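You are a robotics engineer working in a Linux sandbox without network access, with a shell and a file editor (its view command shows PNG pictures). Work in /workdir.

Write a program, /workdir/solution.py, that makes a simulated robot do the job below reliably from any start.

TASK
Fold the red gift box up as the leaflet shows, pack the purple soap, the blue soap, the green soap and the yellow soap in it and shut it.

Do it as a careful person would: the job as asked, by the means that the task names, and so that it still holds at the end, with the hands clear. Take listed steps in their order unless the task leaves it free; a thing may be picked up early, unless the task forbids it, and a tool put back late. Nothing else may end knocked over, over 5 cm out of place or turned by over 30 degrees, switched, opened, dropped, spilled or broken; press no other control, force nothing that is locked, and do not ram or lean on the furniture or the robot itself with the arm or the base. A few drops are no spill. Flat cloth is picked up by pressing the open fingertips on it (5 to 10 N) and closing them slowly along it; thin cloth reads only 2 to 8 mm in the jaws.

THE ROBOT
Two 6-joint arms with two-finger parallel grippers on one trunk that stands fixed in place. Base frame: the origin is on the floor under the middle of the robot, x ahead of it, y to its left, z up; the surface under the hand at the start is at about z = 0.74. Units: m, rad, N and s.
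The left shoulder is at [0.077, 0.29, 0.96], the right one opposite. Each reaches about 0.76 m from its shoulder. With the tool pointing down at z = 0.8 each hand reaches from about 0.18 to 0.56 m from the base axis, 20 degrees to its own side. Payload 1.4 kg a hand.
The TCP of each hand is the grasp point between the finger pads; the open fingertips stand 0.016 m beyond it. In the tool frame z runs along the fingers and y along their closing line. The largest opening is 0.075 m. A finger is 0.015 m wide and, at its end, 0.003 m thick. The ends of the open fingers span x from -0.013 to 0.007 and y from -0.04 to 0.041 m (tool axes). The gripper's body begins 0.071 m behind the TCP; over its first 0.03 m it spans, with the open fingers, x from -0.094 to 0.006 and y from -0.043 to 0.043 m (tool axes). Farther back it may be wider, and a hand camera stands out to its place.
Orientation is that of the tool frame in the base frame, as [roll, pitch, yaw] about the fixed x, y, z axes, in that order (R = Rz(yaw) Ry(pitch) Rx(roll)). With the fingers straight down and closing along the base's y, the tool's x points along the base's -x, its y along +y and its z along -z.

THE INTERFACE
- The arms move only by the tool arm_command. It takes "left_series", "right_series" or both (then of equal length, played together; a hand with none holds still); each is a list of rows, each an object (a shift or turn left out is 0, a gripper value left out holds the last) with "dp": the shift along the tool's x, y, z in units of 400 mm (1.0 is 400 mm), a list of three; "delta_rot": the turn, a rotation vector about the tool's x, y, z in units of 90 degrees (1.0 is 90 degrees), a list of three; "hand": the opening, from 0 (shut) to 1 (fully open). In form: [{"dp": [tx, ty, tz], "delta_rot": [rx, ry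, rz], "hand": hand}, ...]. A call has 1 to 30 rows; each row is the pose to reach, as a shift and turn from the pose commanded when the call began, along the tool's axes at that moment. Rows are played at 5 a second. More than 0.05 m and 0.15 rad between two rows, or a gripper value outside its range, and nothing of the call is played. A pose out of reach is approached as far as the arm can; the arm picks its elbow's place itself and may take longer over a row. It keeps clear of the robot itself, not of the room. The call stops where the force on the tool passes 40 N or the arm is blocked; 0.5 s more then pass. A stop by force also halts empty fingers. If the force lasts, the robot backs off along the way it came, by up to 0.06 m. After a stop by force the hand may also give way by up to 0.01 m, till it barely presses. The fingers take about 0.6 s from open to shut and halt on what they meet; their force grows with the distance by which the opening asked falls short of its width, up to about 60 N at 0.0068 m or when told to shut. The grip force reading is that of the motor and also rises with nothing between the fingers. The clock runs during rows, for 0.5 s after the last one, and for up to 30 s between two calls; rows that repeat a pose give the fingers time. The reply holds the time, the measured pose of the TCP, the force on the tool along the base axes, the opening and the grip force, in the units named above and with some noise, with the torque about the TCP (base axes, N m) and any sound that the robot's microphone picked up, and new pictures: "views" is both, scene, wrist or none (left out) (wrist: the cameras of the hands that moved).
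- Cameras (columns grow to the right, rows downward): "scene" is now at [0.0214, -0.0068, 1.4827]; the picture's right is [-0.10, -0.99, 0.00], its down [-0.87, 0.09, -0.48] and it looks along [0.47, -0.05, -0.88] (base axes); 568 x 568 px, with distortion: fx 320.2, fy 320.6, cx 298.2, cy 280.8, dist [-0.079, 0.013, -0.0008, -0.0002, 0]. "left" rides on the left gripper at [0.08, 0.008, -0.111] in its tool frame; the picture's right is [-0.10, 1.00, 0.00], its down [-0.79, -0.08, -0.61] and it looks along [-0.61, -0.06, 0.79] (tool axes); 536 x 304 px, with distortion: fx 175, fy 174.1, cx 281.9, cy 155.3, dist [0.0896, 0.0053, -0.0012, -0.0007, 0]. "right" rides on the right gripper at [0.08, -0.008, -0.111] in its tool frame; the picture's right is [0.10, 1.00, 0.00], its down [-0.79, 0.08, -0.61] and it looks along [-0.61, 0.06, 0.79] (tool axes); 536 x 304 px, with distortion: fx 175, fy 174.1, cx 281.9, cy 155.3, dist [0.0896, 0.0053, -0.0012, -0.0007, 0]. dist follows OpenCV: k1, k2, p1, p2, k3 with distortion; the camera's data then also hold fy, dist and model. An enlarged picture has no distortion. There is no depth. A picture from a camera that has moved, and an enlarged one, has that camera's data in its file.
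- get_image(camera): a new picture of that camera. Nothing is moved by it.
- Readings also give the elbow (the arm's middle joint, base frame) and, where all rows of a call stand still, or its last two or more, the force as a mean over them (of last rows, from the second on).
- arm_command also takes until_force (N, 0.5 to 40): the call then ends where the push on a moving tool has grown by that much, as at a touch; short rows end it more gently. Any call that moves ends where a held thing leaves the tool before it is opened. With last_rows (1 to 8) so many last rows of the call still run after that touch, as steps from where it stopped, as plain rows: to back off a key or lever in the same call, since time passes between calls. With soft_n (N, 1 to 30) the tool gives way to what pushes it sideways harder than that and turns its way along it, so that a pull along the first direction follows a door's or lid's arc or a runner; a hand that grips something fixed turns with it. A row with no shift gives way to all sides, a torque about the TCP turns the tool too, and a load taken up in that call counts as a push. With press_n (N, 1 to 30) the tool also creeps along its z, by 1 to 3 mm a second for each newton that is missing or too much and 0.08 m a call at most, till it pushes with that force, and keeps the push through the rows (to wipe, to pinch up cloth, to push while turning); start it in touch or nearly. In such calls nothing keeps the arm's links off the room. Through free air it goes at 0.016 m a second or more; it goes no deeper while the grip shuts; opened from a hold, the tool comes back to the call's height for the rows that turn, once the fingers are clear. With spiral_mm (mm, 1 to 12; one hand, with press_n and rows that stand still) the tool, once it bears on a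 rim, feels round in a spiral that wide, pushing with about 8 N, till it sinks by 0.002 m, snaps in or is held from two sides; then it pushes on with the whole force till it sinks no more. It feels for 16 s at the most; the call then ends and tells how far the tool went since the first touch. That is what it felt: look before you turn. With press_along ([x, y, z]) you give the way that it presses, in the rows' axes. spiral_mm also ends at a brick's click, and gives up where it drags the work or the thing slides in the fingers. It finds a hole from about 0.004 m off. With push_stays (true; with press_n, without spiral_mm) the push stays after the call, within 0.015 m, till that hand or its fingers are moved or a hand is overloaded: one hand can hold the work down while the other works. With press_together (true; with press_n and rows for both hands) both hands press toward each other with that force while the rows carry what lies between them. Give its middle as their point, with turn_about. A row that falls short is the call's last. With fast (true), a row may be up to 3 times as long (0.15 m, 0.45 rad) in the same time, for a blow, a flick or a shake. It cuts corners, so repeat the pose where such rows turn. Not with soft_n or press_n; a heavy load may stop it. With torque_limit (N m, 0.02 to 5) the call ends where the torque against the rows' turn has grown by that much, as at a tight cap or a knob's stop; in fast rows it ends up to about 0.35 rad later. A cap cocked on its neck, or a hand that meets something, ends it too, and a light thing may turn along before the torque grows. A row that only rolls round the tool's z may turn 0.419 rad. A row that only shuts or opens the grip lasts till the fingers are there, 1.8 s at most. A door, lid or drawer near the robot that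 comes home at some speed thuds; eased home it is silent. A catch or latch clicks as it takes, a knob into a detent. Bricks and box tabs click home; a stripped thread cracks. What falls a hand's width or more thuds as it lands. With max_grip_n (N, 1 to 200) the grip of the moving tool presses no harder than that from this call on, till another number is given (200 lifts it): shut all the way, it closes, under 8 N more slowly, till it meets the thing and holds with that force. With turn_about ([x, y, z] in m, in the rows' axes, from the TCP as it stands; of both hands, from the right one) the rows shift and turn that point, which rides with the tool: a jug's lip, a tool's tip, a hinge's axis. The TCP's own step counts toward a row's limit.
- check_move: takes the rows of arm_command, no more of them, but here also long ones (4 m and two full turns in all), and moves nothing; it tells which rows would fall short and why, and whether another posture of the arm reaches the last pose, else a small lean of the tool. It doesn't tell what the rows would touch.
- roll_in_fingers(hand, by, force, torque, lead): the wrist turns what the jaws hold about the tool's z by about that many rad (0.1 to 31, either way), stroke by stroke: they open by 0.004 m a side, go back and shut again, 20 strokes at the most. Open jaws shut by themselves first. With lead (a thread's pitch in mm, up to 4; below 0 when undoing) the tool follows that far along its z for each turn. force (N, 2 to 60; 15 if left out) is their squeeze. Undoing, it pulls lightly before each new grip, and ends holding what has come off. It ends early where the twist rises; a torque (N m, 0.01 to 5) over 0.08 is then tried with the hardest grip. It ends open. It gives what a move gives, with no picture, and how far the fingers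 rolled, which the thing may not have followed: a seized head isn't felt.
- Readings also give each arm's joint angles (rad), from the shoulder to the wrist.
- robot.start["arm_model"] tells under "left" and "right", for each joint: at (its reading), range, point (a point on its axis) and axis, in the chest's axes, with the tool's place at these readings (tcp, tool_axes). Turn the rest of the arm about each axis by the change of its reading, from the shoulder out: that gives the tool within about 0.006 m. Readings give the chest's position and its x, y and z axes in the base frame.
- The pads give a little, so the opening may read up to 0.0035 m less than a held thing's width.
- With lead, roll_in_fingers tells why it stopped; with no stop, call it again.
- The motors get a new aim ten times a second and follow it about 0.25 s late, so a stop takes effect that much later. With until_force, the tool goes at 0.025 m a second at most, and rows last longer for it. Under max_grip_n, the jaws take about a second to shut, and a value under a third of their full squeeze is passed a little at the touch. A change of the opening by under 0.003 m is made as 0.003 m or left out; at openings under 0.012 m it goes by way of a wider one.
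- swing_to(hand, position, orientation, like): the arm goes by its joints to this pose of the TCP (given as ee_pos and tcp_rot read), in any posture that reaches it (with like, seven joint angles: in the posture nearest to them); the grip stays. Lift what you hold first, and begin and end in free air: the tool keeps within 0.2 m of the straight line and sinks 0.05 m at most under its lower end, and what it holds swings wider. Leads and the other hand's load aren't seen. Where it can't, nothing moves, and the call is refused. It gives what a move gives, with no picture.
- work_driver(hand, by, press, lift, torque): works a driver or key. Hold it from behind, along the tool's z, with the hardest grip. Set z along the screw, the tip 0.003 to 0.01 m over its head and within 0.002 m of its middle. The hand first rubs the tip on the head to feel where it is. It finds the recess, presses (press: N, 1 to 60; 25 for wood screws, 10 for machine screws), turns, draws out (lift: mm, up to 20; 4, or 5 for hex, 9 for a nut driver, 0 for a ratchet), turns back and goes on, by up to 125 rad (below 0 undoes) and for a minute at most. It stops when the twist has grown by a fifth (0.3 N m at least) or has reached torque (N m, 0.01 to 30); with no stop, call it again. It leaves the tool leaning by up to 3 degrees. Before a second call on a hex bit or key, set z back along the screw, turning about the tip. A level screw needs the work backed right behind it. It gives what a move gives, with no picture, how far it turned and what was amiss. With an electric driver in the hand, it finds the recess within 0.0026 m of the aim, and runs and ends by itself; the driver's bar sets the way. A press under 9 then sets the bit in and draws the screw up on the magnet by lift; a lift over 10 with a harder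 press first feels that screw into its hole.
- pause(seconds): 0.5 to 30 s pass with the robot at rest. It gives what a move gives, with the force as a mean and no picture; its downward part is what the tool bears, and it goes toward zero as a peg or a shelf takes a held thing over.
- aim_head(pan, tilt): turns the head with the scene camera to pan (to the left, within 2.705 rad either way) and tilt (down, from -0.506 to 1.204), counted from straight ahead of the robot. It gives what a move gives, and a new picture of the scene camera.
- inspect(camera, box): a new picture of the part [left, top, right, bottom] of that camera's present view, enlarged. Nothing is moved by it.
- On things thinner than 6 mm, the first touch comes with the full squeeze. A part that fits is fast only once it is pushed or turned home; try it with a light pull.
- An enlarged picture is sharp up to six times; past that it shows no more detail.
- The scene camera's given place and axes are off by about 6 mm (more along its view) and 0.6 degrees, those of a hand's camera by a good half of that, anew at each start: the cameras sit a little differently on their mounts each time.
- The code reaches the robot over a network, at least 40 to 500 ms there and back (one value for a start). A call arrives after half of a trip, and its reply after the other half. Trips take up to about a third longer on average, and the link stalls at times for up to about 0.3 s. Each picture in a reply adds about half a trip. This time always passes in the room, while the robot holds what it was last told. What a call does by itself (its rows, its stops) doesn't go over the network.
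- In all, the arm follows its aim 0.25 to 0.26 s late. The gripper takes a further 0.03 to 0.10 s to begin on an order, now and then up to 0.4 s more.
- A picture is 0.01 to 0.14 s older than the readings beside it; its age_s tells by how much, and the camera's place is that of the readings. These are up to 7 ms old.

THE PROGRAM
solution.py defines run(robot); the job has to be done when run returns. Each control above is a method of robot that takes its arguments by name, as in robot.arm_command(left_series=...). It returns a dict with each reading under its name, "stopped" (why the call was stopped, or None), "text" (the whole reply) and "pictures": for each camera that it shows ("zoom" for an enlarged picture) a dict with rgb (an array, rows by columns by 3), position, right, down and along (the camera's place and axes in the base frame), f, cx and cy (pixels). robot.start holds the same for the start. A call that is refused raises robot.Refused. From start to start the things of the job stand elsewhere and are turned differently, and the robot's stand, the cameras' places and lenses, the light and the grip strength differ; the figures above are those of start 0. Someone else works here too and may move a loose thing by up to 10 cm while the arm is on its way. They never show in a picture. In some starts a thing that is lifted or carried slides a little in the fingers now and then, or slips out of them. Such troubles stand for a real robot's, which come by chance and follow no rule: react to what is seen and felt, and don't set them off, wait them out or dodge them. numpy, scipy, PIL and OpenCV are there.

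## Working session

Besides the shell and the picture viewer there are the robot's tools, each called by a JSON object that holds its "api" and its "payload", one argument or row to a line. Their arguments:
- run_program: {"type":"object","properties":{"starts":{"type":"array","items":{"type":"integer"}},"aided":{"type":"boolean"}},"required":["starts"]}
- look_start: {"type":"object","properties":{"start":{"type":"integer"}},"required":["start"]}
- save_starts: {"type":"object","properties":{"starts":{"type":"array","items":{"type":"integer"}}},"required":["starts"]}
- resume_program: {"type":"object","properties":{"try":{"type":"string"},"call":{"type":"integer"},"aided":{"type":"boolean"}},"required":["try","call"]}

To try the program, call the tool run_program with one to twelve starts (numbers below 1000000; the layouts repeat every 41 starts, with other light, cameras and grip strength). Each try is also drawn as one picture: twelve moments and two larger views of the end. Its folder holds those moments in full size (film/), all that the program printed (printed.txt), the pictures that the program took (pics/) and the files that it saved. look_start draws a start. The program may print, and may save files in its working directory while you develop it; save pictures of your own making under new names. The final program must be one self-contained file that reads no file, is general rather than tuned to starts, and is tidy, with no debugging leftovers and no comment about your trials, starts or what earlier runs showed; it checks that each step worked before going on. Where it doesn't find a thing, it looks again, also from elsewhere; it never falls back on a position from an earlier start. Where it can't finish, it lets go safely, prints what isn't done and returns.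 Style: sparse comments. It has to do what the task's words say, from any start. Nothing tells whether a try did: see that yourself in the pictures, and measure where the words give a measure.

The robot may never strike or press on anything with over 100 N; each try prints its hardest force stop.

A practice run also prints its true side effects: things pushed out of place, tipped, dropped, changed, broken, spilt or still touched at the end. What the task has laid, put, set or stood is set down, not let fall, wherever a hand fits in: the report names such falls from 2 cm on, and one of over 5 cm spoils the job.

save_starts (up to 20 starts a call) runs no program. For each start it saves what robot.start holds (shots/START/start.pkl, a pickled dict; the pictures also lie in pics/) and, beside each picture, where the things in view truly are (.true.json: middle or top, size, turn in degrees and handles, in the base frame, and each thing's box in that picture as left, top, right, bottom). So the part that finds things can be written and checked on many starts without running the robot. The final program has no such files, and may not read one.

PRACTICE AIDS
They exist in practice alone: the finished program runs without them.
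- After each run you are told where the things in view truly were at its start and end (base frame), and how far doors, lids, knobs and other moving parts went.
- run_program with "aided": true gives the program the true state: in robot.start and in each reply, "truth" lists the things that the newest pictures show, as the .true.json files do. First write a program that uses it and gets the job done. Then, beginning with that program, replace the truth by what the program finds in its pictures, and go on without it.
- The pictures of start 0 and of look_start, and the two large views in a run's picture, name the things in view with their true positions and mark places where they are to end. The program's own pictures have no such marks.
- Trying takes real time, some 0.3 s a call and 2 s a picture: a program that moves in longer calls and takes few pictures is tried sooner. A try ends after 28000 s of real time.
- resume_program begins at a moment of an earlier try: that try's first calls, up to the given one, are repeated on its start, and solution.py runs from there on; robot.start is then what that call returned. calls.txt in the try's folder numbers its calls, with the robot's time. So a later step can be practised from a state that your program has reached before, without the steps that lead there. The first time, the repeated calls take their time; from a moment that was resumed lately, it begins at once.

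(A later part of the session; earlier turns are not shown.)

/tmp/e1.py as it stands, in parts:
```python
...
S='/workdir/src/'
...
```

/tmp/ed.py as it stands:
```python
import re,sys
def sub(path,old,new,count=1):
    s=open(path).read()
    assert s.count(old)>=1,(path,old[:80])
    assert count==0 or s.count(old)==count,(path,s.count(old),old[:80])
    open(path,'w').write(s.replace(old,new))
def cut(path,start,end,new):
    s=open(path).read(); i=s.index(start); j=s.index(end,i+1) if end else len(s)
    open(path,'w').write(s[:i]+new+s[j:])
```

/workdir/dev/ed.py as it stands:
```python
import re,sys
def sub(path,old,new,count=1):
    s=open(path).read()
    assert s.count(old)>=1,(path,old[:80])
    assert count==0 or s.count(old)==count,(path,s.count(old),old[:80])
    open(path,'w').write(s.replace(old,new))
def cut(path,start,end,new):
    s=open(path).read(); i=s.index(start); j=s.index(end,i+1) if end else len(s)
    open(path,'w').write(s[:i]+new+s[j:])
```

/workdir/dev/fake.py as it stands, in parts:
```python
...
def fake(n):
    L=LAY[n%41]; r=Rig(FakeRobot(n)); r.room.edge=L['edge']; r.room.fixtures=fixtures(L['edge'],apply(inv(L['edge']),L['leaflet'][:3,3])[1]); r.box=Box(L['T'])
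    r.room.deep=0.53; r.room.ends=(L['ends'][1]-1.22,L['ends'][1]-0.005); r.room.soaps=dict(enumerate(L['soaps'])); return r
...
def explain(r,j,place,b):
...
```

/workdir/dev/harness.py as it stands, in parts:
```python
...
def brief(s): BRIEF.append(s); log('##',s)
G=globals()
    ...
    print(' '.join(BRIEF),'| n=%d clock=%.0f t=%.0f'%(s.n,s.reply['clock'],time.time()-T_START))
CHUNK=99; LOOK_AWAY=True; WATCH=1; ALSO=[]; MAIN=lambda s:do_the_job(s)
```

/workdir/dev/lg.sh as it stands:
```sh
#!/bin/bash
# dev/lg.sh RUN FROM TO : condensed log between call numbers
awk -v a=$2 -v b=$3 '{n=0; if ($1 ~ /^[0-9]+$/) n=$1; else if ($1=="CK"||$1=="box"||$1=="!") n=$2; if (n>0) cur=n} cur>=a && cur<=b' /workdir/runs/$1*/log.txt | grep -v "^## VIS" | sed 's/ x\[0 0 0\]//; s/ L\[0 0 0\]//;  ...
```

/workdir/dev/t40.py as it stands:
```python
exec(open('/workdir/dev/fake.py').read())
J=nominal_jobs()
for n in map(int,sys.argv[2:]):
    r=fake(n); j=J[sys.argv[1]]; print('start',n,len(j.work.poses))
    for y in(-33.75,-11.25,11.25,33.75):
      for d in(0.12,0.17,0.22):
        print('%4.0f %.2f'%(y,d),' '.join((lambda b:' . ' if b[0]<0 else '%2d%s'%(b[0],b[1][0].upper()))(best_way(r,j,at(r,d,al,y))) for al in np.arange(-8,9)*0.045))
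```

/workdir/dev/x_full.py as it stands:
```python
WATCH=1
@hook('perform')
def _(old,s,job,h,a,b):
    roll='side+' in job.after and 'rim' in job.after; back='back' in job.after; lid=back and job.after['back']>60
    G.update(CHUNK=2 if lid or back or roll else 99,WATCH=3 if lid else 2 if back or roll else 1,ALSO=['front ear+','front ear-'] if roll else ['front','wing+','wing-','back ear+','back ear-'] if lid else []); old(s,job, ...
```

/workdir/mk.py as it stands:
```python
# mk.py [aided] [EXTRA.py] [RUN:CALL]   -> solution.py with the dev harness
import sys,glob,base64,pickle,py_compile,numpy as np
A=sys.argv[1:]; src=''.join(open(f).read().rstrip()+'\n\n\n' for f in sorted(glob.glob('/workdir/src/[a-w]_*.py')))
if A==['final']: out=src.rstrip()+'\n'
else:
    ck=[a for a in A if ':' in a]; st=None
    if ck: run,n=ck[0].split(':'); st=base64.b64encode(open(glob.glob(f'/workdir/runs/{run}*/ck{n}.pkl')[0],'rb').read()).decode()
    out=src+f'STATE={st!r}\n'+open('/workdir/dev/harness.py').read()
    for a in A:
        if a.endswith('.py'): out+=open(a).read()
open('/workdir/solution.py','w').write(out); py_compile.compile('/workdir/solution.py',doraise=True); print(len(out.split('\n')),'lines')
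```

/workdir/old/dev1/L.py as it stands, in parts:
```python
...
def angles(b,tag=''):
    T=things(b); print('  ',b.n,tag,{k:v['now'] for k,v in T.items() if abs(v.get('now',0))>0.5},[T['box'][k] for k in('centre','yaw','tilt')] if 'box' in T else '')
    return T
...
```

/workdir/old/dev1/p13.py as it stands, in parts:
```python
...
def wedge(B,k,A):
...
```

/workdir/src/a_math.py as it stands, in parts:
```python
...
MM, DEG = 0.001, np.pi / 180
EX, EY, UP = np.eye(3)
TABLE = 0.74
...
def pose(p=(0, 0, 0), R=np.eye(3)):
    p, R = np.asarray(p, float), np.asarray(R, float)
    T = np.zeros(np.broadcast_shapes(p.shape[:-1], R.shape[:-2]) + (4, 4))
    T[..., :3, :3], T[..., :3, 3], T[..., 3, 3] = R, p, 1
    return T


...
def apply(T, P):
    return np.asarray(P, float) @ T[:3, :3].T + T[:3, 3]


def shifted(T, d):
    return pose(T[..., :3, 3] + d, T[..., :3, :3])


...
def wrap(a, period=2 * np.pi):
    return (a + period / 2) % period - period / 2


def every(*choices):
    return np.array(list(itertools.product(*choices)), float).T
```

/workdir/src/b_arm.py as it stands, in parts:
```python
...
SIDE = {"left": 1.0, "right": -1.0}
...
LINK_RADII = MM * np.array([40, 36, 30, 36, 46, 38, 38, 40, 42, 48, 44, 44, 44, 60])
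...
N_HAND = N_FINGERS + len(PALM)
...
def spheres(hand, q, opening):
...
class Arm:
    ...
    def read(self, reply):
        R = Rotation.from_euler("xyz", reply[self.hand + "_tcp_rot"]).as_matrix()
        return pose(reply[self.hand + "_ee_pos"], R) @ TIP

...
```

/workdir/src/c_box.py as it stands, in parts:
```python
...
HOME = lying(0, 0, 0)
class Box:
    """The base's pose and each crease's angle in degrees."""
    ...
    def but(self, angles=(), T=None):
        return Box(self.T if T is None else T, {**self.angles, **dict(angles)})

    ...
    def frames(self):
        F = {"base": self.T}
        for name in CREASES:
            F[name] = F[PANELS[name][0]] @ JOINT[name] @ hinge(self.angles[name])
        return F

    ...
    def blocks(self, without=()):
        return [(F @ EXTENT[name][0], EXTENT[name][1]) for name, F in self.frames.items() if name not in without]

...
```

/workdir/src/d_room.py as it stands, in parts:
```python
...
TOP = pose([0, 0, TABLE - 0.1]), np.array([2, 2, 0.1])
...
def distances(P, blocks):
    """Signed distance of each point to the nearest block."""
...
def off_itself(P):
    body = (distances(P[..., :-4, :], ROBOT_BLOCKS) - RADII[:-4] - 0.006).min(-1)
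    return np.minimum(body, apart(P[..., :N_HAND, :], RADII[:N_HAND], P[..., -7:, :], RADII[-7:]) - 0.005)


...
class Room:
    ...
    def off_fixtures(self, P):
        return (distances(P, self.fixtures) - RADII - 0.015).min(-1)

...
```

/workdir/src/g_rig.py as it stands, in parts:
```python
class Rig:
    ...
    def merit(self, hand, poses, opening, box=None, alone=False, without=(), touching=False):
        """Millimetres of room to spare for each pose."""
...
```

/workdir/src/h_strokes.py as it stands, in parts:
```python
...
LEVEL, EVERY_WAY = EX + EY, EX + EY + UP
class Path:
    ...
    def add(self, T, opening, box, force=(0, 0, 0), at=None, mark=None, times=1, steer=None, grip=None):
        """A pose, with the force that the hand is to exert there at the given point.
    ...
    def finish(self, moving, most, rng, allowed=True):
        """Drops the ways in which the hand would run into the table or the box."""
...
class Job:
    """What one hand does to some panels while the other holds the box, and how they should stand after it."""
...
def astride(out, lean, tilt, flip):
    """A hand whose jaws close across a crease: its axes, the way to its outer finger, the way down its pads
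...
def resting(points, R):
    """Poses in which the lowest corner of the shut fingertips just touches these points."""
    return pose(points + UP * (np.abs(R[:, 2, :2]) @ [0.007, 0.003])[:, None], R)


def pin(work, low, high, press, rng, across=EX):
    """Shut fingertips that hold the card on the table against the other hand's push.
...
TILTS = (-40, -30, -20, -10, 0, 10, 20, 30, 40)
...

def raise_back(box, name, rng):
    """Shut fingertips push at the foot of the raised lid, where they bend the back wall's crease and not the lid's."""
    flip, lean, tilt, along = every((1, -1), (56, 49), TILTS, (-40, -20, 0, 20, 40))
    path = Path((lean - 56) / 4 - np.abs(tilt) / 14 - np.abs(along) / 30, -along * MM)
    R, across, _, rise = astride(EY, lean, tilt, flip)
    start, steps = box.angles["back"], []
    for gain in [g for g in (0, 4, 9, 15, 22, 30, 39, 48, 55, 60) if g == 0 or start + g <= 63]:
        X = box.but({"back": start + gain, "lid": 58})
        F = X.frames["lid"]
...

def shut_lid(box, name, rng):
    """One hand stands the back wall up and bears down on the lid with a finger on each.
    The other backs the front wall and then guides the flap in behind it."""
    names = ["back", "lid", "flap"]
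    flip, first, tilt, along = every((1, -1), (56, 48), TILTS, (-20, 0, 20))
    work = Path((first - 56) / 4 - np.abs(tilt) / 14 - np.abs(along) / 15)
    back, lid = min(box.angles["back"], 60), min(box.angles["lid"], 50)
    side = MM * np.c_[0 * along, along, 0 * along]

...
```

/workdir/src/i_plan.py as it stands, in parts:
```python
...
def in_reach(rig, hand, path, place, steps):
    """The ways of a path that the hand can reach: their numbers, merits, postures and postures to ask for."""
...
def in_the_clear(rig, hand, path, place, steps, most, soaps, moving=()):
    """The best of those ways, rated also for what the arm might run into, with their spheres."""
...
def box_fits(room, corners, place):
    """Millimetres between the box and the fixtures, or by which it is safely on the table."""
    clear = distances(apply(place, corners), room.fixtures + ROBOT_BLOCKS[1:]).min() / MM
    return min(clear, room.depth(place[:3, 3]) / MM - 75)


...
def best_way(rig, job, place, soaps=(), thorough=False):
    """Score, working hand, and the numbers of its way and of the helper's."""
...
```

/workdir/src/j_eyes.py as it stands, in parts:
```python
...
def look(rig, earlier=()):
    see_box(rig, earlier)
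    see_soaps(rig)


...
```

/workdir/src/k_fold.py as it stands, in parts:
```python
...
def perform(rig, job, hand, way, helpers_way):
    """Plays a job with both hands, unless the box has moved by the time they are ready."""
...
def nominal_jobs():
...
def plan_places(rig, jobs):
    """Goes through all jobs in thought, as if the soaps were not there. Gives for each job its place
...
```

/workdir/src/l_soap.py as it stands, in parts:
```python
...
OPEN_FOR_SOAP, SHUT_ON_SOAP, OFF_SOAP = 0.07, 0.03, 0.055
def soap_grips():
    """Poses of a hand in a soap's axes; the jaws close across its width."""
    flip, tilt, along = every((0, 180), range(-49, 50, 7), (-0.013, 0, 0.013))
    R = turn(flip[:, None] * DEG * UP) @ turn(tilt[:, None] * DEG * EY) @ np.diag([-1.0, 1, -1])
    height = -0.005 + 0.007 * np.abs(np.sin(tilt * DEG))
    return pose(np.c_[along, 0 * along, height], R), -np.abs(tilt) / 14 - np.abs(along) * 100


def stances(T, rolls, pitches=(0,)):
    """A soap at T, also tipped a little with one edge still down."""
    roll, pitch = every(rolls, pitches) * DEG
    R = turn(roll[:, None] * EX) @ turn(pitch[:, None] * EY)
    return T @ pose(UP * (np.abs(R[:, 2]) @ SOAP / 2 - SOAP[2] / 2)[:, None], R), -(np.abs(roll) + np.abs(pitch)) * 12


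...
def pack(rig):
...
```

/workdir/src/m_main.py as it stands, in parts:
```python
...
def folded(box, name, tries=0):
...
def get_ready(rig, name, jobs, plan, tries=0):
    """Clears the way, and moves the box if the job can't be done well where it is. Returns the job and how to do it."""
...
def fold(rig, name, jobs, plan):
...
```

View /workdir/runs/080_start1/film.png

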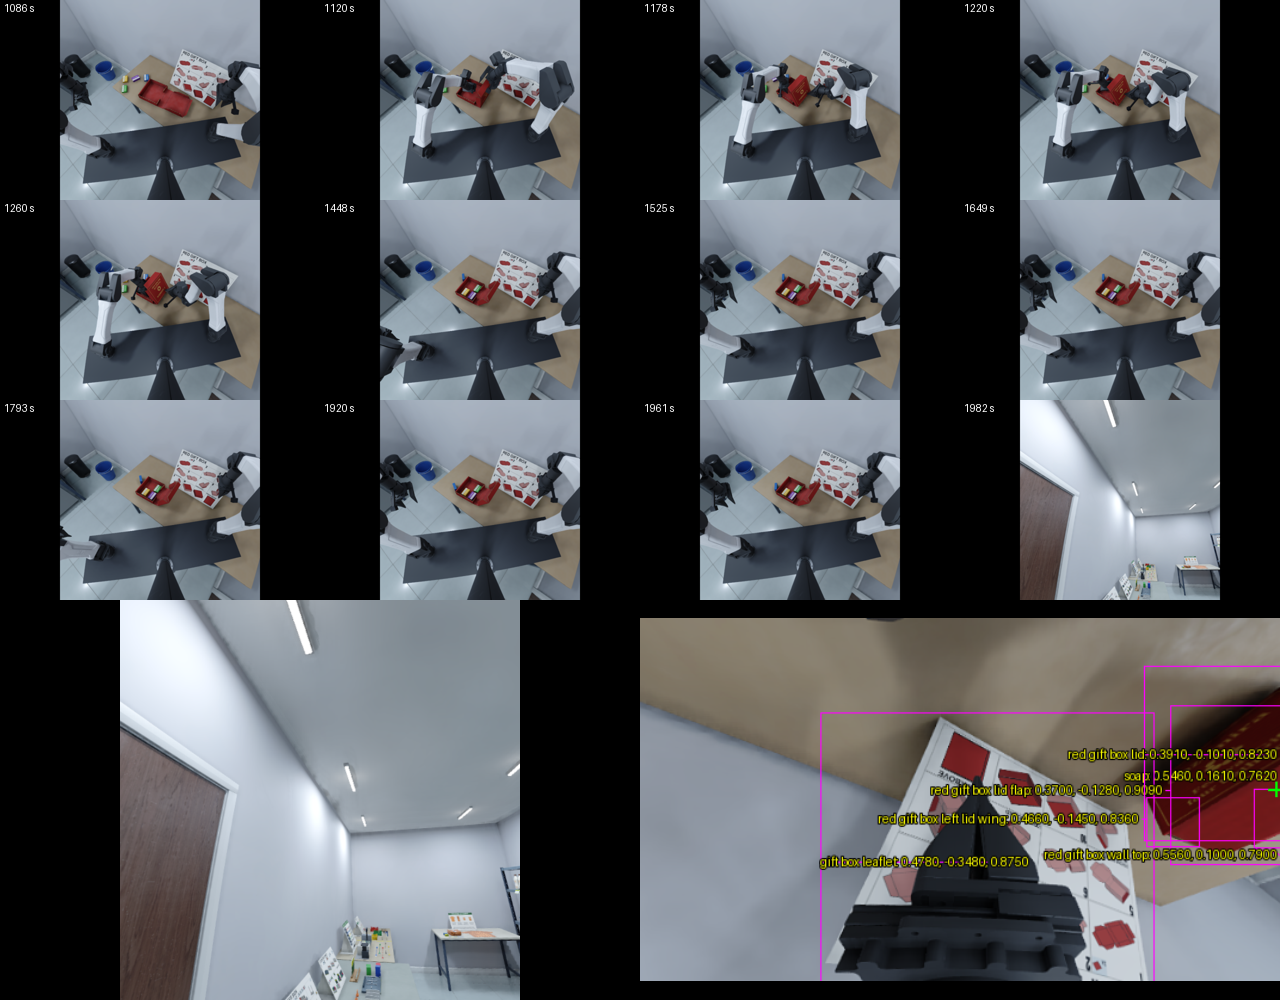

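```bash
cd /workdir; dev/lg.sh 080 677 790 170 | grep -v "^box\|^CK" | head -64 | cut -c1-150
```

```text
soap blue 252,524,-143 moved 8 err [-1. -2. 0.] 0 []
carry purple left 189,585,-20 -> 138,343,7 leans 43 33 tip 9
## soapgone
soap purple 127,536,-23 moved 79 err [-1. -3. 0.] 0 []
## PKL(193)
off [ -14. -192. -6.] -30
carry purple left 127,536,-23 -> 138,344,7 leans 28 28 tip 0
offset [ 3. -2.] -0
## PKL(4)
off [-3. -3. 0.] -4
carry green left 47,581,-135 -> 218,354,-173 leans 28 30 tip 12
offset [-3. 6.] 0
## PKL(2)
off [ 2. 1. -4.] 1
carry yellow left 125,656,-136 -> 130,410,-173 leans 35 37 tip 12
offset [-2. 8.] 0
soap yellow 136,405,-7 moved 8 err [-2. -9. 0.] -14 []
## PKL(8)
off [ 6. -6. -3.] -15
715 2 w0 e[1 0 2] F[0 0 1]
716 4 press w0 e[-1 -1 2] L[0 0 -3] F[1 0 6]
717 8 press w0 e[-4 -1 3] L[0 0 -7] F[1 0 8]
718 12 press w0 e[15 1 -19] L[2 -1 -7] F[-7 -2 1]
soap blue 254,522,35 moved 123 err [-1. -3. 0.] 1 []
soap yellow 137,405,-7 moved 1 err [ -1. -10. 0.] -14 []
## draw(3)
726 2 w0 e[1 -1 -1] F[3 1 1]
727 4 press w0 e[-1 -1 2] L[0 0 -3] F[0 0 4]
728 8 press w0 e[-5 -2 3] L[0 0 -7] F[-2 0 8]
729 12 press w0 e[13 2 -19] L[2 -1 -7] F[-6 -1 1]
soap blue 276,527,20 moved 140 err [ 28. -30. -12.] -25 [90]
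soap yellow 136,404,-9 moved 2 err [ -3. -10. 0.] -16 [90]
## draw(23)
741 2 w0 e[-3 0 6] F[1 1 4]
742 2 w0 e[-6 0 7] F[-2 0 3] t-4
743 2 w0 e[-5 -2 8] F[-2 0 7] t-9
744 2 w0 e[-6 -1 9] F[-7 -2 4] t-15
soap blue 250,530,16 moved 93 err [ 17. -12. -12.] -31 [90]
soap yellow 136,403,-11 moved 1 err [ -3. -11. 0.] -18 [90]
## draw(27)
carry blue left 250,530,16 -> 210,420,11 leans 43 27 tip 22
offset [0. 0.] 0
soap blue 232,529,-133 moved 18 err [ 5. -2. -12.] 25 [90]
soap yellow 137,403,-11 moved 1 err [ -2. -11. 0.] -18 [90]
## PKL(111)
off [-45. -99. -26.] 40
carry blue left 232,529,-133 -> 210,418,-172 leans 36 28 tip 15
offset [0. 0.] 0
soap blue 236,529,-127 moved 4 err [ 10. -3. -12.] 19 [90]
soap yellow 137,403,-8 moved 0 err [ -3. -10. 0.] -14 [90]
## PKL(114)
off [ 42. 103. -28.] 45
carry blue left 236,529,-127 -> 211,418,-172 leans 36 28 tip 15
offset [0. 0.] 0
soap blue 237,532,-118 moved 3 err [ 13. -2. -12.] 20 [90]
soap yellow 138,403,-9 moved 1 err [ -2. -10. 0.] -15 [90]
## PKL(118)
off [ 43. 106. -29.] 54
carry blue left 237,532,-118 -> 211,417,-172 leans 36 28 tip 15
## soapgone
soap blue 237,535,-118 moved 2 err [ 15. -1. -12.] 21 [90]
soap yellow 138,403,-8 moved 0 err [ -3. -10. 0.] -14 [90]
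## PKL(120)
off [ 44. 109. -29.] 55
```

```bash
cd /workdir; awk '/^def find_soap/,/^def find_table/' src/f_see.py | head -90; grep -n "^def \|^class " src/f_see.py src/e_camera.py src/a_math.py | tr '\n' ' '
```

```text
def find_soap(view, name, box, room, about=None):
    """Where the view shows this soap lying flat, and how badly that fits."""
    shown = cv2.morphologyEx(np.uint8(view.coloured(name)) * view.free, cv2.MORPH_OPEN, np.ones((2, 2)))
    pixels = np.argwhere(shown)[:, ::-1]
    P = view.on_plane(pixels, TABLE + 0.8 * SOAP[2]) if len(pixels) else np.zeros((0, 3))
    likely = room.depth(P) > 0.012 if about is None else np.linalg.norm(P - about, axis=1) < 0.06
    area = likely * (np.linalg.norm(P - view.T[:3, 3], axis=1) / view.f[0]) ** 2
    if area.sum() < 0.15 * SOAP[0] * SOAP[1]:
        return None, np.inf
    middle = max(P[likely][spaced(likely.sum(), 40)], key=lambda p: area[np.linalg.norm(P - p, axis=1) < 0.04].sum())
    near = np.linalg.norm(P - middle, axis=1) < 0.075
    shown[:] = 0
    fill_hull(shown, pixels[near], 1)
    middle, match = pose((P[near].min(0) + P[near].max(0)) / 2), Match([view], [shown])

    def draw(T):
        return [view.shape(block_points(T, SOAP / 2 - 0.7 * MM))]

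    options = [slid(level(middle, TABLE + 2 * HALF_CARD * in_tray(box, middle)), [0, 0, k * np.pi / 12]) for k in range(12)]
    size = np.sqrt(shown.sum() / 250)
    scales = [2 ** max(0, round(np.log2(size * k))) for k in (1.5, 0.75, 0.4)]
    fits = [slid(T, match.fit(lambda x: draw(slid(T, x)), np.array([0.03, 0.03, 0.5]), np.array([0.003, 0.003, 0.1]) / size, scales))
            for T in np.array(options)[np.argsort(match.costs(map(draw, options), scales[0]))[:3]]]
    costs = match.costs(map(draw, fits), scales[-1])
    return fits[np.argmin(costs)], costs.min() / shown.sum()
src/f_see.py:1:def rim_pieces(step=0.012): src/f_see.py:20:def rim_faces(F): src/f_see.py:24:def rim_of(box): src/f_see.py:28:def drawn(view, box, T=None): src/f_see.py:48:def coarse(image, scale): src/f_see.py:53:class Match: src/f_see.py:98:def red_in(*views): src/f_see.py:102:def slid(T, x): src/f_see.py:106:def fit_box(match, box, loose, scales): src/f_see.py:117:def edges_seen(view, box, T): src/f_see.py:130:def fit_camera(view, box, shift, swing, scales): src/f_see.py:155:def search_box(view, box, turns): src/f_see.py:170:def search_angles(match, box, names): src/f_see.py:183:def find_box(view, box, earlier): src/f_see.py:199:def wood_in(view, box): src/f_see.py:214:def find_table(view, box, room): src/f_see.py:231:def leaflet_block(foot, thickness): src/f_see.py:235:def find_leaflet(view, box, room, wood): src/f_see.py:248:def level(T, height): src/f_see.py:252:def in_tray(box, T): src/f_see.py:256:def find_soap(view, name, box, room, about=None): src/e_camera.py:4:def camera_pose(picture): src/e_camera.py:9:def white_of(picture): src/e_camera.py:18:def fill(canvas, polygons, value): src/e_camera.py:22:def fill_hull(canvas, pixels, value): src/e_camera.py:26:def block_points(T, half, count=2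): src/e_camera.py:30:class View: src/e_camera.py:105:def hidden(eye, P, balls): src/a_math.py:16:class Failed(Exception): src/a_math.py:20:class Stopped(Exception): src/a_math.py:24:def unit(v): src/a_math.py:29:def dot(a, b): src/a_math.py:33:def turn(w): src/a_math.py:38:def rotvec(R): src/a_math.py:42:def pose(p=(0, 0, 0), R=np.eye(3)): src/a_math.py:49:def inv(T): src/a_math.py:54:def apply(T, P): src/a_math.py:58:def shifted(T, d): src/a_math.py:62:def backed(T, d): src/a_math.py:66:def frame(z, x): src/a_math.py:72:def gap(A, B): src/a_math.py:77:def nudged(T, d): src/a_math.py:81:def between(A, B, step=0.04, swing=0.13): src/a_math.py:87:def wrap(a, period=2 * np.pi): src/a_math.py:91:def every(*choices): 
```

```bash
cd /workdir; export OMP_NUM_THREADS=1 OPENBLAS_NUM_THREADS=1; sed -i 's/LOOK_AWAY=True/LOOK_AWAY=False/' dev/harness.py; cat > dev/t41.py <<'E'
exec(open('/workdir/dev/fake.py').read())
grips,lik=soap_grips()
for n in range(41):
    r=fake(n); out=[]
    for k,T in r.room.soaps.items():
        st,_=stances(T,(0,-11,11)); m={h:r.merit(h,st[:,None]@grips,OPEN_FOR_SOAP,without=[k],touching=True,alone=True) for h in SIDE}
        h=min(SIDE,key=lambda h:np.hypot(T[0,3]-0.06,T[1,3]-0.3*SIDE[h])); d=T[:2,3]-[0.06,0.3*SIDE[h]]
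        c=sum((v>1).sum() for v in m.values())
        if c<8: out.append('%s%.0f@%.0f:%d'%(h[0],np.linalg.norm(d)*1e3,abs(wrap(np.arctan2(T[1,0],T[0,0])-np.arctan2(d[1],d[0]),np.pi))/DEG,c))
    if out: print(n,*out,end=' | ')
E
python dev/t41.py
```

```text
2 r621@72:5 | 3 r662@31:1 l709@3:0 | 4 l647@71:0 | 7 l625@75:0 | 8 l594@89:0 | 10 l668@47:2 | 15 l710@1:0 l697@11:3 | 16 r665@51:0 r609@69:5 | 18 r659@54:1 | 20 r725@9:0 l603@80:0 | 24 l633@85:0 | 25 r626@17:0 | 29 l682@33:2 | 31 r712@72:0 | 32 l688@3:6 | 33 l701@58:0 | 34 r686@27:2 l723@88:0 | 36 r707@85:0 | 40 l652@83:0 | 
```

```bash
cd /workdir; export OMP_NUM_THREADS=1 OPENBLAS_NUM_THREADS=1; python - <<'E'
import sys; sys.path.insert(0,'dev')
from ed import *
cut('src/h_strokes.py','def raise_back(','def shut_lid(','''def wedge(box, lean, tilt, along, flip):
    """Shut fingers whose tips have got under the back wall's top edge, and where they touch it."""
    R, across, _, rise = astride(EY, lean, tilt, flip)
    edge = apply(box.frames["back"], MM * np.c_[48 + 0 * along, along, -1.5 + 0 * along])
    depth = min(0.008, edge[0, 2] - TABLE - 0.0055)
    return pose(edge - depth * (EY + UP) + across * 0.003 + rise, R), edge


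def raise_back(box, name, rng):
    """Shut fingers wedge under the raised lid and push the back wall up by its top edge."""
    flip, lean, tilt, along = every((1, -1), (56, 50), TILTS, (-40, -20, 0, 20, 40))
    path = Path((lean - 56) / 3 - np.abs(tilt) / 14 - np.abs(along) / 30, -along * MM)
    start, steps = box.angles["back"], []
    for gain in [g for g in (0, 3, 6, 10, 15, 22, 30, 39, 48, 56, 62) if g == 0 or start + g <= 66]:
        back = start + gain
        X = box.but({"back": back, "lid": max(59 - back, box.angles["lid"])})
        T, at = wedge(X, lean, tilt, along, flip)
        push = np.interp(gain, [0, 10], [0.3, 1]) * np.interp(back, [22, 40, 60], [7.5, 4.5, 3.8])
        slope = np.interp(back, [5, 10, 16, 40, 60], [-15, 5, 22, 22, 12]) * DEG
        steps.append((T, 0, X, push * (UP * np.sin(slope) - EY * np.cos(slope)), at))
    T, _, X, _, _ = steps[0]
    clear = np.interp(start + box.angles["lid"], [25, 35, 43, 60], [0.2, 0.14, 0.1, 0.06])
    T = shifted(T, UP * min(0, TABLE + 0.003 - T[0, 2, 3]) * (start < 25))
    path.add(shifted(T, clear * EY + 0.02 * UP), 0, box, times=2)
    path.add(shifted(T, 0.045 * EY + 0.01 * UP), 0, X)
    path.add(shifted(T, 0.025 * EY + 0.004 * UP), 0, X, steer=EVERY_WAY)
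    if start < 25:
        path.add(shifted(T, 0.02 * EY), 0, X, -4 * UP, mark="table", times=2)
    path.add(shifted(T, 0.018 * EY), 0, X)
    path.add(shifted(T, 0.008 * EY), 0, X)
    for step in steps:
        path.add(*step, "deepest" if step is steps[-1] else None, steer=EVERY_WAY if step is steps[-1] else None)
    for T, _, X, _, _ in [s for s in steps[::-1] if s[2].angles["back"] > 25] or steps:
        path.add(T, 0, X)
    for out, up in ((0.02, 0), (0.045, 0.01), (0.07, 0.03), (0.07, 0.03)):
        path.add(shifted(T, out * EY + up * UP), 0, X)
    work = path.finish(["lid", "back"], 250, rng)
    return Job(work, pin(work, (-55, -25), (55, 35), 17, rng, -EX), ["back", "lid"], {"back": 29})


''')
E
cat > /tmp/a.py <<'E'
exec(open('/workdir/dev/fake.py').read())
B=Box(HOME).but({'side+':89,'side-':89,'front ear+':90,'front ear-':90,'front':89,'rim':85,'inner':94,'back ear+':95,'back ear-':95,'wing+':95,'wing-':95,'flap':62,'lid':43,'back':3})
for b,l in((0,35),(0,41),(3,43),(8,50),(15,45),(20,38)):
    j=raise_back(B.but({'back':b,'lid':l}),'back',np.random.default_rng(0)); print(b,l,len(j.work.poses),len(j.helper.poses))
j=raise_back(B,'back',np.random.default_rng(0)); k=np.argmax(j.work.liking); print((j.work.poses[k,:,1:3,3]*1e3-[0,740]).round().tolist())
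E
python /tmp/a.py; python dev/t40.py back 1 | tail -6 | head -5
```

```text
0 35 70 279
0 41 70 240
3 43 70 213
8 50 72 103
15 45 76 153
20 38 70 233
[[232.0, 20.0], [232.0, 20.0], [184.0, 10.0], [164.0, 4.0], [159.0, 0.0], [159.0, 0.0], [157.0, 0.0], [147.0, 0.0], [139.0, 3.0], [137.0, 3.0], [134.0, 3.0], [130.0, 3.0], [126.0, 4.0], [124.0, 10.0], [121.0, 16.0], [117.0, 22.0], [112.0, 27.0], [106.0, 31.0], [102.0, 34.0], [102.0, 34.0], [106.0, 31.0], [112.0, 27.0], [117.0, 22.0], [121.0, 16.0], [141.0, 16.0], [166.0, 26.0], [191.0, 46.0], [191.0, 46.0]]
  11 0.12  .   .   .   .   .   .   .   .   .   .   .   .   .   .   .   .   . 
  11 0.17  .   .   .   .   .   .   .   .   .   .   .   .   .   .   .   .   . 
  11 0.22  .   .   .   .   .   .   .   .   .   .   .   .   .   .   .   .   . 
  34 0.12  .   .   .   .   .   .   .   .   .   .   .   0R  .   .   .   .   . 
  34 0.17  .   .   .   .   .   .   .   .   .   .   .   .   .   .   .   .   . 
```

```bash
cd /workdir; export OMP_NUM_THREADS=1 OPENBLAS_NUM_THREADS=1; python - <<'E'
import sys; sys.path.insert(0,'dev')
from ed import *
sub('src/h_strokes.py','''    T = shifted(T, UP * min(0, TABLE + 0.003 - T[0, 2, 3]) * (start < 25))
''','''    if start < 25:
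        T = resting(T[:, :3, 3] * LEVEL + TABLE * UP, T[:, :3, :3])
''')
E
cat > /tmp/a.py <<'E'
exec(open('/workdir/dev/fake.py').read())
J=nominal_jobs(); j=J['back']; r=fake(1)
for d,al,y in((0.12,0.18,11.25),(0.17,0.18,11.25)):
    P=at(r,d,al,y); 
    for h,p in(('right',j.work),('left',j.helper)):
        a,m,*_=in_the_clear(r,h,p,P,j.keys,80,(),j.moving if p is j.work else ()); print(h,len(p.poses),len(in_reach(r,h,p,P,j.keys)[0]),len(a),m.max(initial=0))
    print(box_fits(r.room,j.corners,P)); explain(r,j,P,best_way(r,j,P))
E
python /tmp/a.py
```

```text
right 70 15 0 0.0
left 213 104 39 32.654123912102946
44.99999999999994
none
right 70 21 0 0.0
left 213 76 39 32.14541239216146
57.17228338232078
none
```

```bash
cd /workdir; export OMP_NUM_THREADS=1 OPENBLAS_NUM_THREADS=1; cat >> /tmp/a.py <<'E'
p=j.work; h='right'; ways,m,q,a=in_reach(r,h,p,P,np.arange(len(p.boxes))); k=np.argmax(m+p.liking[ways]); S=spheres(h,q[k],p.openings); A=spheres(h,a[k],p.openings)
print(p.poses[ways[k],5,:3,2]); f=lambda v:(v*1e3).round().astype(int).tolist()
print('fix',f(r.room.off_fixtures(S))); print('self',f(off_itself(S))); print('selfA',f(off_itself(A)))
print('top',f((distances(S[:,N_HAND:],[TOP])-LINK_RADII-0.008).min(-1)))
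print('box',[int(1e3*(distances((S[i,N_HAND:]-P[:3,3])@P[:3,:3],p.boxes[i].blocks(j.moving))-LINK_RADII-0.008).min()) for i in range(len(S))])
E
python /tmp/a.py | tail -6
```

```text
[ 0.174 -0.754 -0.633]
fix [48, 48, 50, 51, 50, 50, 50, 52, 54, 54, 55, 55, 56, 59, 63, 67, 71, 74, 76, 76, 74, 71, 67, 63, 60, 61, 68, 68]
self [9, 9, 35, 46, 49, 49, 50, 56, 60, 62, 63, 65, 67, 69, 70, 73, 76, 79, 81, 81, 79, 76, 73, 70, 59, 45, 35, 35]
selfA [9, 9, 35, 46, 47, 47, 50, 56, 63, 66, 71, 76, 78, 78, 78, 79, 82, 84, 87, 81, 79, 76, 73, 70, 59, 45, 35, 35]
top [96, 96, 86, 80, 76, 76, 76, 76, 77, 77, 77, 77, 78, 84, 90, 96, 101, 105, 108, 108, 105, 101, 96, 90, 90, 100, 120, 120]
box [40, 40, 8, -12, -19, -19, -20, -28, -34, -38, -41, -45, -47, -29, -6, 18, 42, 61, 74, 74, 61, 42, 18, -6, 13, 38, 65, 65]
```

```bash
cd /workdir; export OMP_NUM_THREADS=1 OPENBLAS_NUM_THREADS=1; sed -i 's/"lid": max(59 - back, box.angles\["lid"\])/"lid": max(74 - back, box.angles["lid"])/' src/h_strokes.py; python dev/t40.py back 1 | tail -6 | head -5; python mk.py dev/x_full.py 080_start1:600
```

```text
  11 0.12  .   .   .   .   .   .   .   .   .   .   .   3R 12R 12R 13R 13R 14R
  11 0.17  .   .   .   .   .   .   .   .   .   .   .   7R 14R 13R 12R 12R 12R
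  11 0.22  .   .   .   .   .   .   .   .   .   .   .   3R  5R  5R 11R 11R  7R
  34 0.12  .   .   .   .   .   .   .   .   .   .   6R 11R 11R 11R 11R 11R 11R
  34 0.17  .   .   .   .   .   .   .   .   .   .   .   0R  0R  0R  2R  2R  . 
2513 lines
```

```bash
cd /workdir; export OMP_NUM_THREADS=1 OPENBLAS_NUM_THREADS=1; cat > dev/x_shut.py <<'E'
def MAIN(s):
    look(s); jobs=nominal_jobs(); plan=plan_places(s,jobs); G['draw_nearer']=lambda *a:False
    for name in list(plan)[:-1]: fold(s,name,jobs,plan)
    get_ready(s,'shut',jobs,plan)
    try: pack(s)
    except Failed: brief('notall')
    if not folded(s.box,'shut'):
        job,way=get_ready(s,'shut',jobs,plan); earlier={n:s.box.angles[n] for n in job.after}; perform(s,job,*way); look(s,earlier)
E
python mk.py dev/x_full.py dev/x_shut.py 080_start1:600
```

```text
2521 lines
```

{"api": "resume_program", "payload": {
  "try": "080_start1",
  "call": 600,
  "aided": true
}}

```text
start 1: the program ran to its end; ended at 1622 s after 256 calls; force stops 0; side effects: none; picture: runs/081_start1/film.png
truly, at the start (base frame, m): red gift box middle [0.352, -0.116, 0.741], turned 126.0 degrees; soap middle [0.656, 0.167, 0.75], turned -65.0 degrees; red gift box inside top [0.35, -0.117, 0.743], turned 126.0 degrees; soap middle [0.594, -0.001, 0.75], turned 103.0 degrees; soap middle [0.475, 0.075, 0.75], turned 126.0 degrees; soap middle [0.55, 0.132, 0.75], turned 176.0 degrees; red gift box left side middle [0.42, -0.209, 0.741], turned to 0.0 degrees (shut 90.0, open 0.0); red gift box back wall middle [0.262, -0.181, 0.741], turned to -0.0 degrees (shut 90.0, open 0.0); red gift box left back ear middle [0.331, -0.274, 0.741], turned to 0.0 degrees (shut 90.0, open 0.0); gift box leaflet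 middle [0.478, -0.348, 0.875], turned -135.0 degrees; red gift box right front ear middle [0.374, 0.044, 0.741], turned to -0.0 degrees (shut 90.0, open 0.0); red gift box front wall middle [0.441, -0.05, 0.741], turned to -0.0 degrees (shut 90.0, open 0.0); red gift box left front ear middle [0.511, -0.143, 0.741], turned to -0.0 degrees (shut 90.0, open 0.0); red gift box right side middle [0.283, -0.023, 0.741], turned to 0.0 degrees (shut 90.0, open 0.0); red gift box right back ear middle [0.194, -0.088, 0.741], turned to 0.0 degrees (shut 90.0, open 0.0); red gift box wall top middle [0.463, -0.034, 0.741], turned to -0.0 degrees (shut 90.0, open 0.0)
truly, at the end (base frame, m): red gift box middle [0.509, 0.046, 0.741], turned 142.0 degrees; soap middle [0.671, 0.089, 0.75], turned 162.0 degrees; soap middle [0.554, 0.265, 0.75], turned 180.0 degrees; soap middle [0.662, 0.263, 0.75], turned 179.0 degrees; gift box leaflet middle [0.478, -0.348, 0.875], turned -135.0 degrees; red gift box right side middle [0.437, 0.103, 0.766], turned to 89.6 degrees (shut 90.0, open 0.0); red gift box right lid wing middle [0.438, 0.095, 0.767], turned to 92.9 degrees (shut 90.0, open 0.0); red gift box wall top middle [0.56, 0.112, 0.79], turned to 88.1 degrees (shut 90.0, open 0.0); red gift box front wall middle [0.562, 0.115, 0.766], turned to 89.4 degrees (shut 90.0, open 0.0); red gift box inner wall middle [0.558, 0.109, 0.766], turned to 91.0 degrees (shut 90.0, open 0.0); red gift box lid flap middle [0.555, 0.106, 0.763], turned to 84.9 degrees (shut 90.0, open 0.0); red gift box right back ear middle [0.407, 0.02, 0.766], turned to 89.5 degrees (shut 90.0, open 0.0); red gift box lid middle [0.505, 0.041, 0.786], turned to 94.8 degrees (shut 90.0, open 0.0)
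truly, parts that move: red gift box left side turns from 90 (shut) to 0 (open) degrees: 0 at the start, 0 to 89.6 on the way, 89.6 at the end; red gift box back wall turns from 90 (shut) to 0 (open) degrees: -0 at the start, -0.1 to 90.5 on the way, 87.5 at the end; red gift box left back ear turns from 90 (shut) to 0 (open) degrees: 0 at the start, 0 to 127.7 on the way, 89.5 at the end; red gift box right front ear turns from 90 (shut) to 0 (open) degrees: -0 at the start, -0 to 89.6 on the way, 89.6 at the end; red gift box front wall turns from 90 (shut) to 0 (open) degrees: -0 at the start, -0 to 90.5 on the way, 89.4 at the end; red gift box left front ear turns from 90 (shut) to 0 (open) degrees: -0 at the start, -0 to -0 on the way, -0 at the end; red gift box right side turns from 90 (shut) to 0 (open) degrees: 0 at the start, 0 to 89.6 on the way, 89.6 at the end; red gift box right back ear turns from 90 (shut) to 0 (open) degrees: 0 at the start, 0 to 97.9 on the way, 89.5 at the end
backR=25 soapgone PKL(211) soapgone PKL(211) soapgone PKL(212) soapgone PKL(211) soapgone PKL(211) soapgone PKL(211) soapgone PKL(211) soapgone PKL(211) soapgone PKL(211) soapgone PKL(211) soapgone PKL(211) soapgone PKL(212) soapgone PKL(211) soapgone PKL(211) soapgone PKL(211) soapgone PKL(211) soapgone PKL(211) soapgone PKL(211) soapgone PKL(211) soapgone PKL(211) soapgone PKL(211) soapgone PKL(211) soapgone PKL(211) soapgone PKL(211) soapgone PKL(211) soapgone PKL(211) soapgone PKL(211) soapgone PKL(211) soapgone PKL(211) soapgone PKL(212) notall PKL(3) shutR=87,103,86 VIS[be-101/90] FAILED the purple soap is not to be seen | n=856 clock=1621 t=541
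```

```bash
cd /workdir; grep "^CK" runs/081*/log.txt | sed -n '1,3p;32,40p' | cut -c1-30 | tr '\n' ';'; echo; dev/lg.sh 081 607 640 130 | grep -v "^CK" | head -22; echo; dev/lg.sh 081 785 860 150 | grep -v "^CK" | sed -n '/^job/,$p' | head -28
```

```text
CK 602 before back t=69 clock=;CK 633 carry t=128 clock=1208;CK 638 carry t=139 clock=1220;CK 782 carry t=408 clock=1503;CK 790 before back t=427 clock;CK 856 end t=541 clock=1621;
607 3 0,74 w0 e[-1 1 -1] F[0 1 2] | e[0 -1 1] F[-2 -1 10] t-2
608 5 table 0,74 w0 e[0 6 -4] L[0 0 -4] F[-1 6 8] | e[0 0 0] F[4 1 12]
609 7 0,74 w0 e[-1 0 1] F[1 1 1] | e[0 0 1] F[0 0 21]
611 9 3,71 true 1,56 d [ 3. -6.] w0 e[-3 -3 2] L[0 -4 -1] F[0 1 2] | e[2 1 0] F[1 -1 22]
613 11 10,64 true 10,47 d [ 2. -7.] w0 e[-4 -2 2] L[0 -7 1] F[0 7 0] | e[2 -1 0] F[0 -2 23]
615 13 22,52 true 12,46 d [ 2. -11.] w0 e[-6 0 -1] L[0 -7 3] F[-1 9 -4] | e[2 -4 0] F[0 -4 23]
617 15 39,41 true 16,45 d [ 2. -11.] w0 e[-6 6 -10] L[0 -4 2] F[-2 9 -5] | e[0 -5 1] F[2 -1 22]
619 17 56,41 true 19,45 d [ 3. -13.] w0 e[-7 13 -18] L[0 -4 1] F[-3 12 -3] | e[2 -7 0] F[1 -3 23] t2
621 18 deepest 62,41 true 22,44 d [ 4. -17.] w0 e[-7 13 -18] L[0 -4 1] F[-5 13 2] | e[3 -9 0] F[1 -3 22] t2
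623 18 deepest 62,41 true 60,31 d [ 4. -17.] w0 e[-2 -6 5] L[0 -4 1] x[2 -4 1] F[0 3 0] | e[1 -9 1] F[3 -9 22] t2
624 20 56,41 w0 e[0 0 3] F[0 1 2] | e[1 -10 0] F[2 -2 20] t2
625 22 39,41 w0 e[-2 -1 1] F[1 0 -1] | e[1 -10 0] F[1 -1 20] t2
626 24 30,44 w0 e[-2 0 -1] F[1 -1 1] | e[1 -10 0] F[2 -3 22] t2
627 26 30,44 w0 e[-1 -1 -1] F[-1 -1 -4] | e[0 -3 0] F[-4 -2 -1] t2
628 27 30,44 w0 e[-1 -1 -1] F[-1 -1 -2] | e[1 -2 0] F[0 0 -3] t2
box 631 171,388,3 moved [ 2. -15.] 3.2 err [-0. -1.] -0.4 [0.01] front 89 rim 85 inner 93 back 25/23 lid 40/42 flap 64/61 side+ 90
soap blue 252,518,-138 moved 6 err [-1. -3. 0.] 1 []
box 633 171,388,3 moved [-0. -0.] 0.1 err [ 0. -1.] -0.3 [0.01] front 90 rim 85 inner 93 back 23/23 lid 42/42 flap 65/61 side+ 90 
carry blue left 252,518,-138 -> 133,344,-177 leans 42 42 tip 0
## soapgone
soap purple 127,536,-24 moved 79 err [-1. -3. 0.] -0 []
## PKL(211)

job back right z [ 0. -0.74 -0.67] x [-1. 0. 0.] p [ 0. 66.] | pin [ 0. -95.] [-0.72 0.41 -0.56] from 22,43,64
796 2 22,43,64 true 23,42,?,89,94,94,91,102 w0 e[-1 1 1] F[1 1 3] | e[2 -1 -1] F[-4 -3 -2]
799 4 36,44,64 true 38,50,?,89,94,94,91,102 w0 e[-3 -1 4] L[0 -2 0] F[-1 2 -3] | e[1 0 0] F[-2 -5 -2]
802 6 63,46,64 true 48,70,?,90,94,94,94,102 w35 e[-3 -1 5] L[0 -3 -1] F[-1 4 -1] | e[-1 -1 1] F[3 1 1]
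805 8 90,47,64 true 78,56,?,90,93,93,92,128 d [-0. -6.] w72 e[-3 -1 5] L[0 -4 -2] F[-1 8 4] | e[0 -6 -1] F[-2 -7 -1]
807 10 90,53,64 true 84,60,61,89,93,92,91,108 d [-0. -3.] w72 e[-2 4 -3] L[0 -2 -2] F[1 3 1] | e[0 -4 -1] F[0 -2 1]
809 12 90,61,64 true 86,67,61,90,93,92,91,99 w72 e[-1 2 -2] L[0 -3 -2] F[1 5 3] | e[1 0 0] F[-4 -8 -3]
811 13 ajar 90,66,64 true 88,69,61,90,93,92,91,99 w72 e[-1 2 -3] L[0 -4 -2] F[0 4 0] | e[0 0 1] F[1 -1 1]
813 15 90,67,64 true 86,72,61,89,93,92,91,99 w72 e[-2 2 -3] L[0 -2 -2] F[0 2 1] | e[0 -1 0] F[1 3 -1]
815 17 90,67,64 true 86,72,61,89,93,92,91,98 w72 e[-2 2 -3] L[0 -2 -2] F[2 1 2] | e[0 0 -1] F[-4 -4 -3]
817 19 90,67,64 true 86,71,75,89,93,92,91,95 d [-0. -3.] w72 e[-2 -1 0] L[0 -3 -2] F[1 5 2] | e[1 -2 -2] F[-4 -5 -3]
819 21 90,67,64 true 84,70,94,89,93,92,91,91 d [-0. -6.] w72 e[-1 -2 2] L[0 -4 -2] F[0 4 1] | e[2 0 -3] F[-2 -4 0]
821 23 90,78,64 true 88,68,112,89,93,92,90,90 d [ -1. -15.] w72 e[-3 -11 9] L[0 -3 -4] F[0 7 9] | e[3 -2 -4] F[-2 -4 -2]
823 25 90,88,64 true 90,70,111,89,93,92,90,90 d [ -2. -20.] w72 e[-6 -14 18] L[0 -2 -5] F[2 12 19] | e[5 -12 -8] F[0 -7 -4]
825 27 90,90,64 true 87,93,87,89,93,92,89,89 d [ 1. -11.] w72 e[-2 -2 1] L[0 -1 -5] F[-2 1 2] | e[0 -1 1] F[3 4 1]
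827 29 90,90,64 true 88,95,85,89,93,92,90,90 d [ 0. -11.] w73 e[-2 -1 -1] L[0 -1 -8] F[-1 -2 5] | e[0 -1 1] F[2 2 0]
829 31 90,90,64 true 88,95,85,89,93,92,90,90 d [ 0. -11.] w72 e[-3 -2 0] F[1 5 1] | e[0 -1 0] F[0 0 1]
831 33 90,90,64 true 88,95,85,89,93,92,90,90 d [ 0. -11.] w72 e[-2 -1 0] F[-1 -4 -1] | e[0 -1 0] F[1 0 1]
box 834 171,398,7 moved [ -1. -10.] 4.3 err [ 0. -1.] 0.0 [0.06] front 89 rim 86 inner 94 back 87/88 lid 103 flap 86 side+ 90 fe+ 90 be+ 91 wing+ 94 s
## FAILED the purple soap is not to be seen
Traceback (most recent call last):
File "solution.py", line 2499, in run
try: MAIN(s); brief('DONE')
~~~~^^^
File "solution.py", line 2520, in MAIN
job,way=get_ready(s,'shut',jobs,plan); earlier={n:s.box.angles[n] for n in job.after}; perform(s,job,*way); look(s,earlier)
~~~~^^^^^^^^^^^
File "solution.py", line 1741, in look
```

```bash
cd /workdir; cat dev/obs.py; cat dev/mont.py | head -20; cat src/e_camera.py | sed -n 30,107p
```

```text
exec(open('/workdir/dev/lay.py').read().split("if __name__")[0])
NAMES={'right side':'side+','left side':'side-','right front ear':'front ear+','left front ear':'front ear-','right back ear':'back ear+','left back ear':'back ear-','front wall':'front','wall top':'rim','inner wall':'inner','back wall':'back','lid':'lid','right lid wing':'wing+','left lid wing':'wing-','lid flap':'flap'}
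short=lambda n:n.replace('front ear','fe').replace('back ear','be')
def obs(run):
    O=pickle.load(open(glob.glob(f'/workdir/runs/{run}/obs.pkl')[0],'rb'))
    for o in O:
        o['pic']['rgb']=cv2.imdecode(np.frombuffer(o['pic']['png'],np.uint8),1)[:,:,::-1].copy()
        T={t['name'][13:] or 'box':t for t in o['truth'] or [] if t['name'].startswith('red')}; o['A']={NAMES[k]:v['now'] for k,v in T.items() if k in NAMES}
        o['T']=lying(*T['box']['centre'][:2],T['box']['yaw']*DEG) if 'box' in T else None
    return O
def sheet(ims,cols,w,path='/workdir/pics/m.png'):
    ims=[cv2.resize(np.uint8(im),(w,int(im.shape[0]*w/im.shape[1])),interpolation=cv2.INTER_AREA) for im in ims]; h=max(i.shape[0] for i in ims); ims=[np.pad(i,((0,h-i.shape[0]),(0,0),(0,0))) for i in ims]
    ims+=[0*ims[0]]*(-len(ims)%cols); cv2.imwrite(path,np.vstack([np.hstack(ims[i:i+cols]) for i in range(0,len(ims),cols)])[:,:,::-1])
import sys,cv2,numpy as np
# usage: mont.py cols width files...
cols=int(sys.argv[1]); w=int(sys.argv[2]); ims=[]
for f in sys.argv[3:]:
    im=cv2.imread(f); im=cv2.resize(im,(w,int(im.shape[0]*w/im.shape[1])),interpolation=cv2.INTER_AREA if w<im.shape[1] else cv2.INTER_CUBIC)
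    g=np.percentile(im,97); im=(255*np.clip(im/max(g,60),0,1)**0.75).astype(np.uint8)
    cv2.putText(im,f.split('/')[-1][:-4],(3,14),0,0.5,(0,255,255),1); ims.append(im)
rows=[]
for i in range(0,len(ims),cols):
    r=ims[i:i+cols]; h=max(x.shape[0] for x in r)
    r=[np.pad(x,((0,h-x.shape[0]),(0,0),(0,0))) for x in r]+[np.zeros((h,w,3),np.uint8)]*(cols-len(r))
    rows.append(np.hstack(r))
cv2.imwrite('/workdir/pics/m.png',np.vstack(rows))
class View:
    """A picture with the pose that its camera is believed to have, and what the robot leaves free of it."""

    def __init__(self, picture, T, white, balls=()):
        self.T = T
        self.f = np.array([picture["f"], picture.get("fy", picture["f"])])
        self.centre = np.array([picture["cx"], picture["cy"]])
        self.dist = np.zeros(5) if picture.get("dist") is None else np.array(picture["dist"], float)
        self.rgb = np.float32((cv2.GaussianBlur(np.float32(picture["rgb"]), (0, 0), 0.6) + 3) / white)
        self.size = np.array(self.rgb.shape[1::-1])
        black = cv2.morphologyEx(np.uint8((self.rgb.max(-1) < 70) & (np.abs(self.tints) < 0.35).all(-1)), cv2.MORPH_OPEN, np.ones((5, 5)))
        self.free = 1 - cv2.dilate(black, np.ones((5, 5)))
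        around = np.arange(12)[:, None] * np.pi / 6
        for *middle, radius in balls:
            ray, radius = middle - T[:3, 3], radius + 0.004
            if ray @ T[:3, 2] > 0.01 and ray @ ray > 1.5 * radius ** 2:
                x, y, _ = frame(ray, T[:3, 0]).T * radius / np.sqrt(1 - radius ** 2 / (ray @ ray))
                fill_hull(self.free, self.project(middle + x * np.cos(around) + y * np.sin(around)), 0)
        self.cover((shifted(PLATE[0], 0.028 * UP), PLATE[1] - [0.005, 0.005, 0.035]), *MOUNTS)

    def canvas(self):
        return np.zeros(self.size[::-1], np.uint8)

    def cover(self, *blocks):
        for block in blocks:
            P = block_points(*block, 9)
            P = P[(P - self.T[:3, 3]) @ self.T[:3, 2] > 0.02]
            if len(P):
                fill_hull(self.free, self.project(P), 0)
        return self

    def project(self, P, T=None):
        T = self.T if T is None else T
        local = (np.asarray(P, float) - T[:3, 3]) @ T[:3, :3]
        x, y = np.moveaxis(local[..., :2] / np.maximum(local[..., 2:], 0.004), -1, 0)
        k1, k2, p1, p2, k3 = self.dist
        r2 = np.minimum(x * x + y * y, 4)
        s = 1 + r2 * (k1 + r2 * (k2 + r2 * k3))
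        return np.stack([x * s + 2 * p1 * x * y + p2 * (r2 + 2 * x * x),
                         y * s + p1 * (r2 + 2 * y * y) + 2 * p2 * x * y], -1) * self.f + self.centre

    def on_plane(self, pixels, z):
        xy = (np.asarray(pixels, float).reshape(-1, 1, 2) - self.centre) / self.f
        xy = cv2.undistortPoints(xy, np.eye(3), self.dist)[:, 0]
        rays = np.c_[xy, np.ones(len(xy))] @ self.T[:3, :3].T
        return self.T[:3, 3] + rays * ((z - self.T[2, 3]) / np.minimum(rays[:, 2:], -1e-3))

    def at(self, image, P):
        """What an image of this view holds at a grid of points; 0 where they aren't seen."""
        return cv2.remap(np.float32(image * self.free), np.float32(self.project(P)), None, cv2.INTER_LINEAR)

    @cached_property
    def tints(self):
        return np.log(self.rgb[..., :2] / self.rgb[..., 1:])

    @cached_property
    def red(self):
        """How surely each pixel shows the card's red face. Thin lines, as of a cut edge, count double."""
        pale = np.exp(-self.tints[..., 0])
        pale = 2 * pale - cv2.morphologyEx(pale, cv2.MORPH_OPEN, np.ones((7, 7)))
        return np.clip((0.74 - pale) / 0.28, 0, 1) * (self.tints[..., 1] > -0.45)

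    def coloured(self, name):
        strengths = self.tints @ np.array([(np.cos(hue * DEG), np.sin(hue * DEG)) for hue in (HUES[name], 10, *HUES.values())]).T
        return (strengths[..., 0] >= np.maximum(0.5, strengths.max(-1))) & (self.rgb.max(-1) > 35)

    def inside(self, pixels):
        return ((pixels > 0) & (pixels < self.size - 1)).all(-1)

    def shape(self, P):
        canvas = self.canvas()
        fill_hull(canvas, self.project(P), 255)
        return canvas


def hidden(eye, P, balls):
    middles = balls[:, :3] - eye
    return (dot(middles, middles)[:, None] - (middles @ unit(P - eye).T) ** 2 < balls[:, 3:] ** 2).any(0)
```

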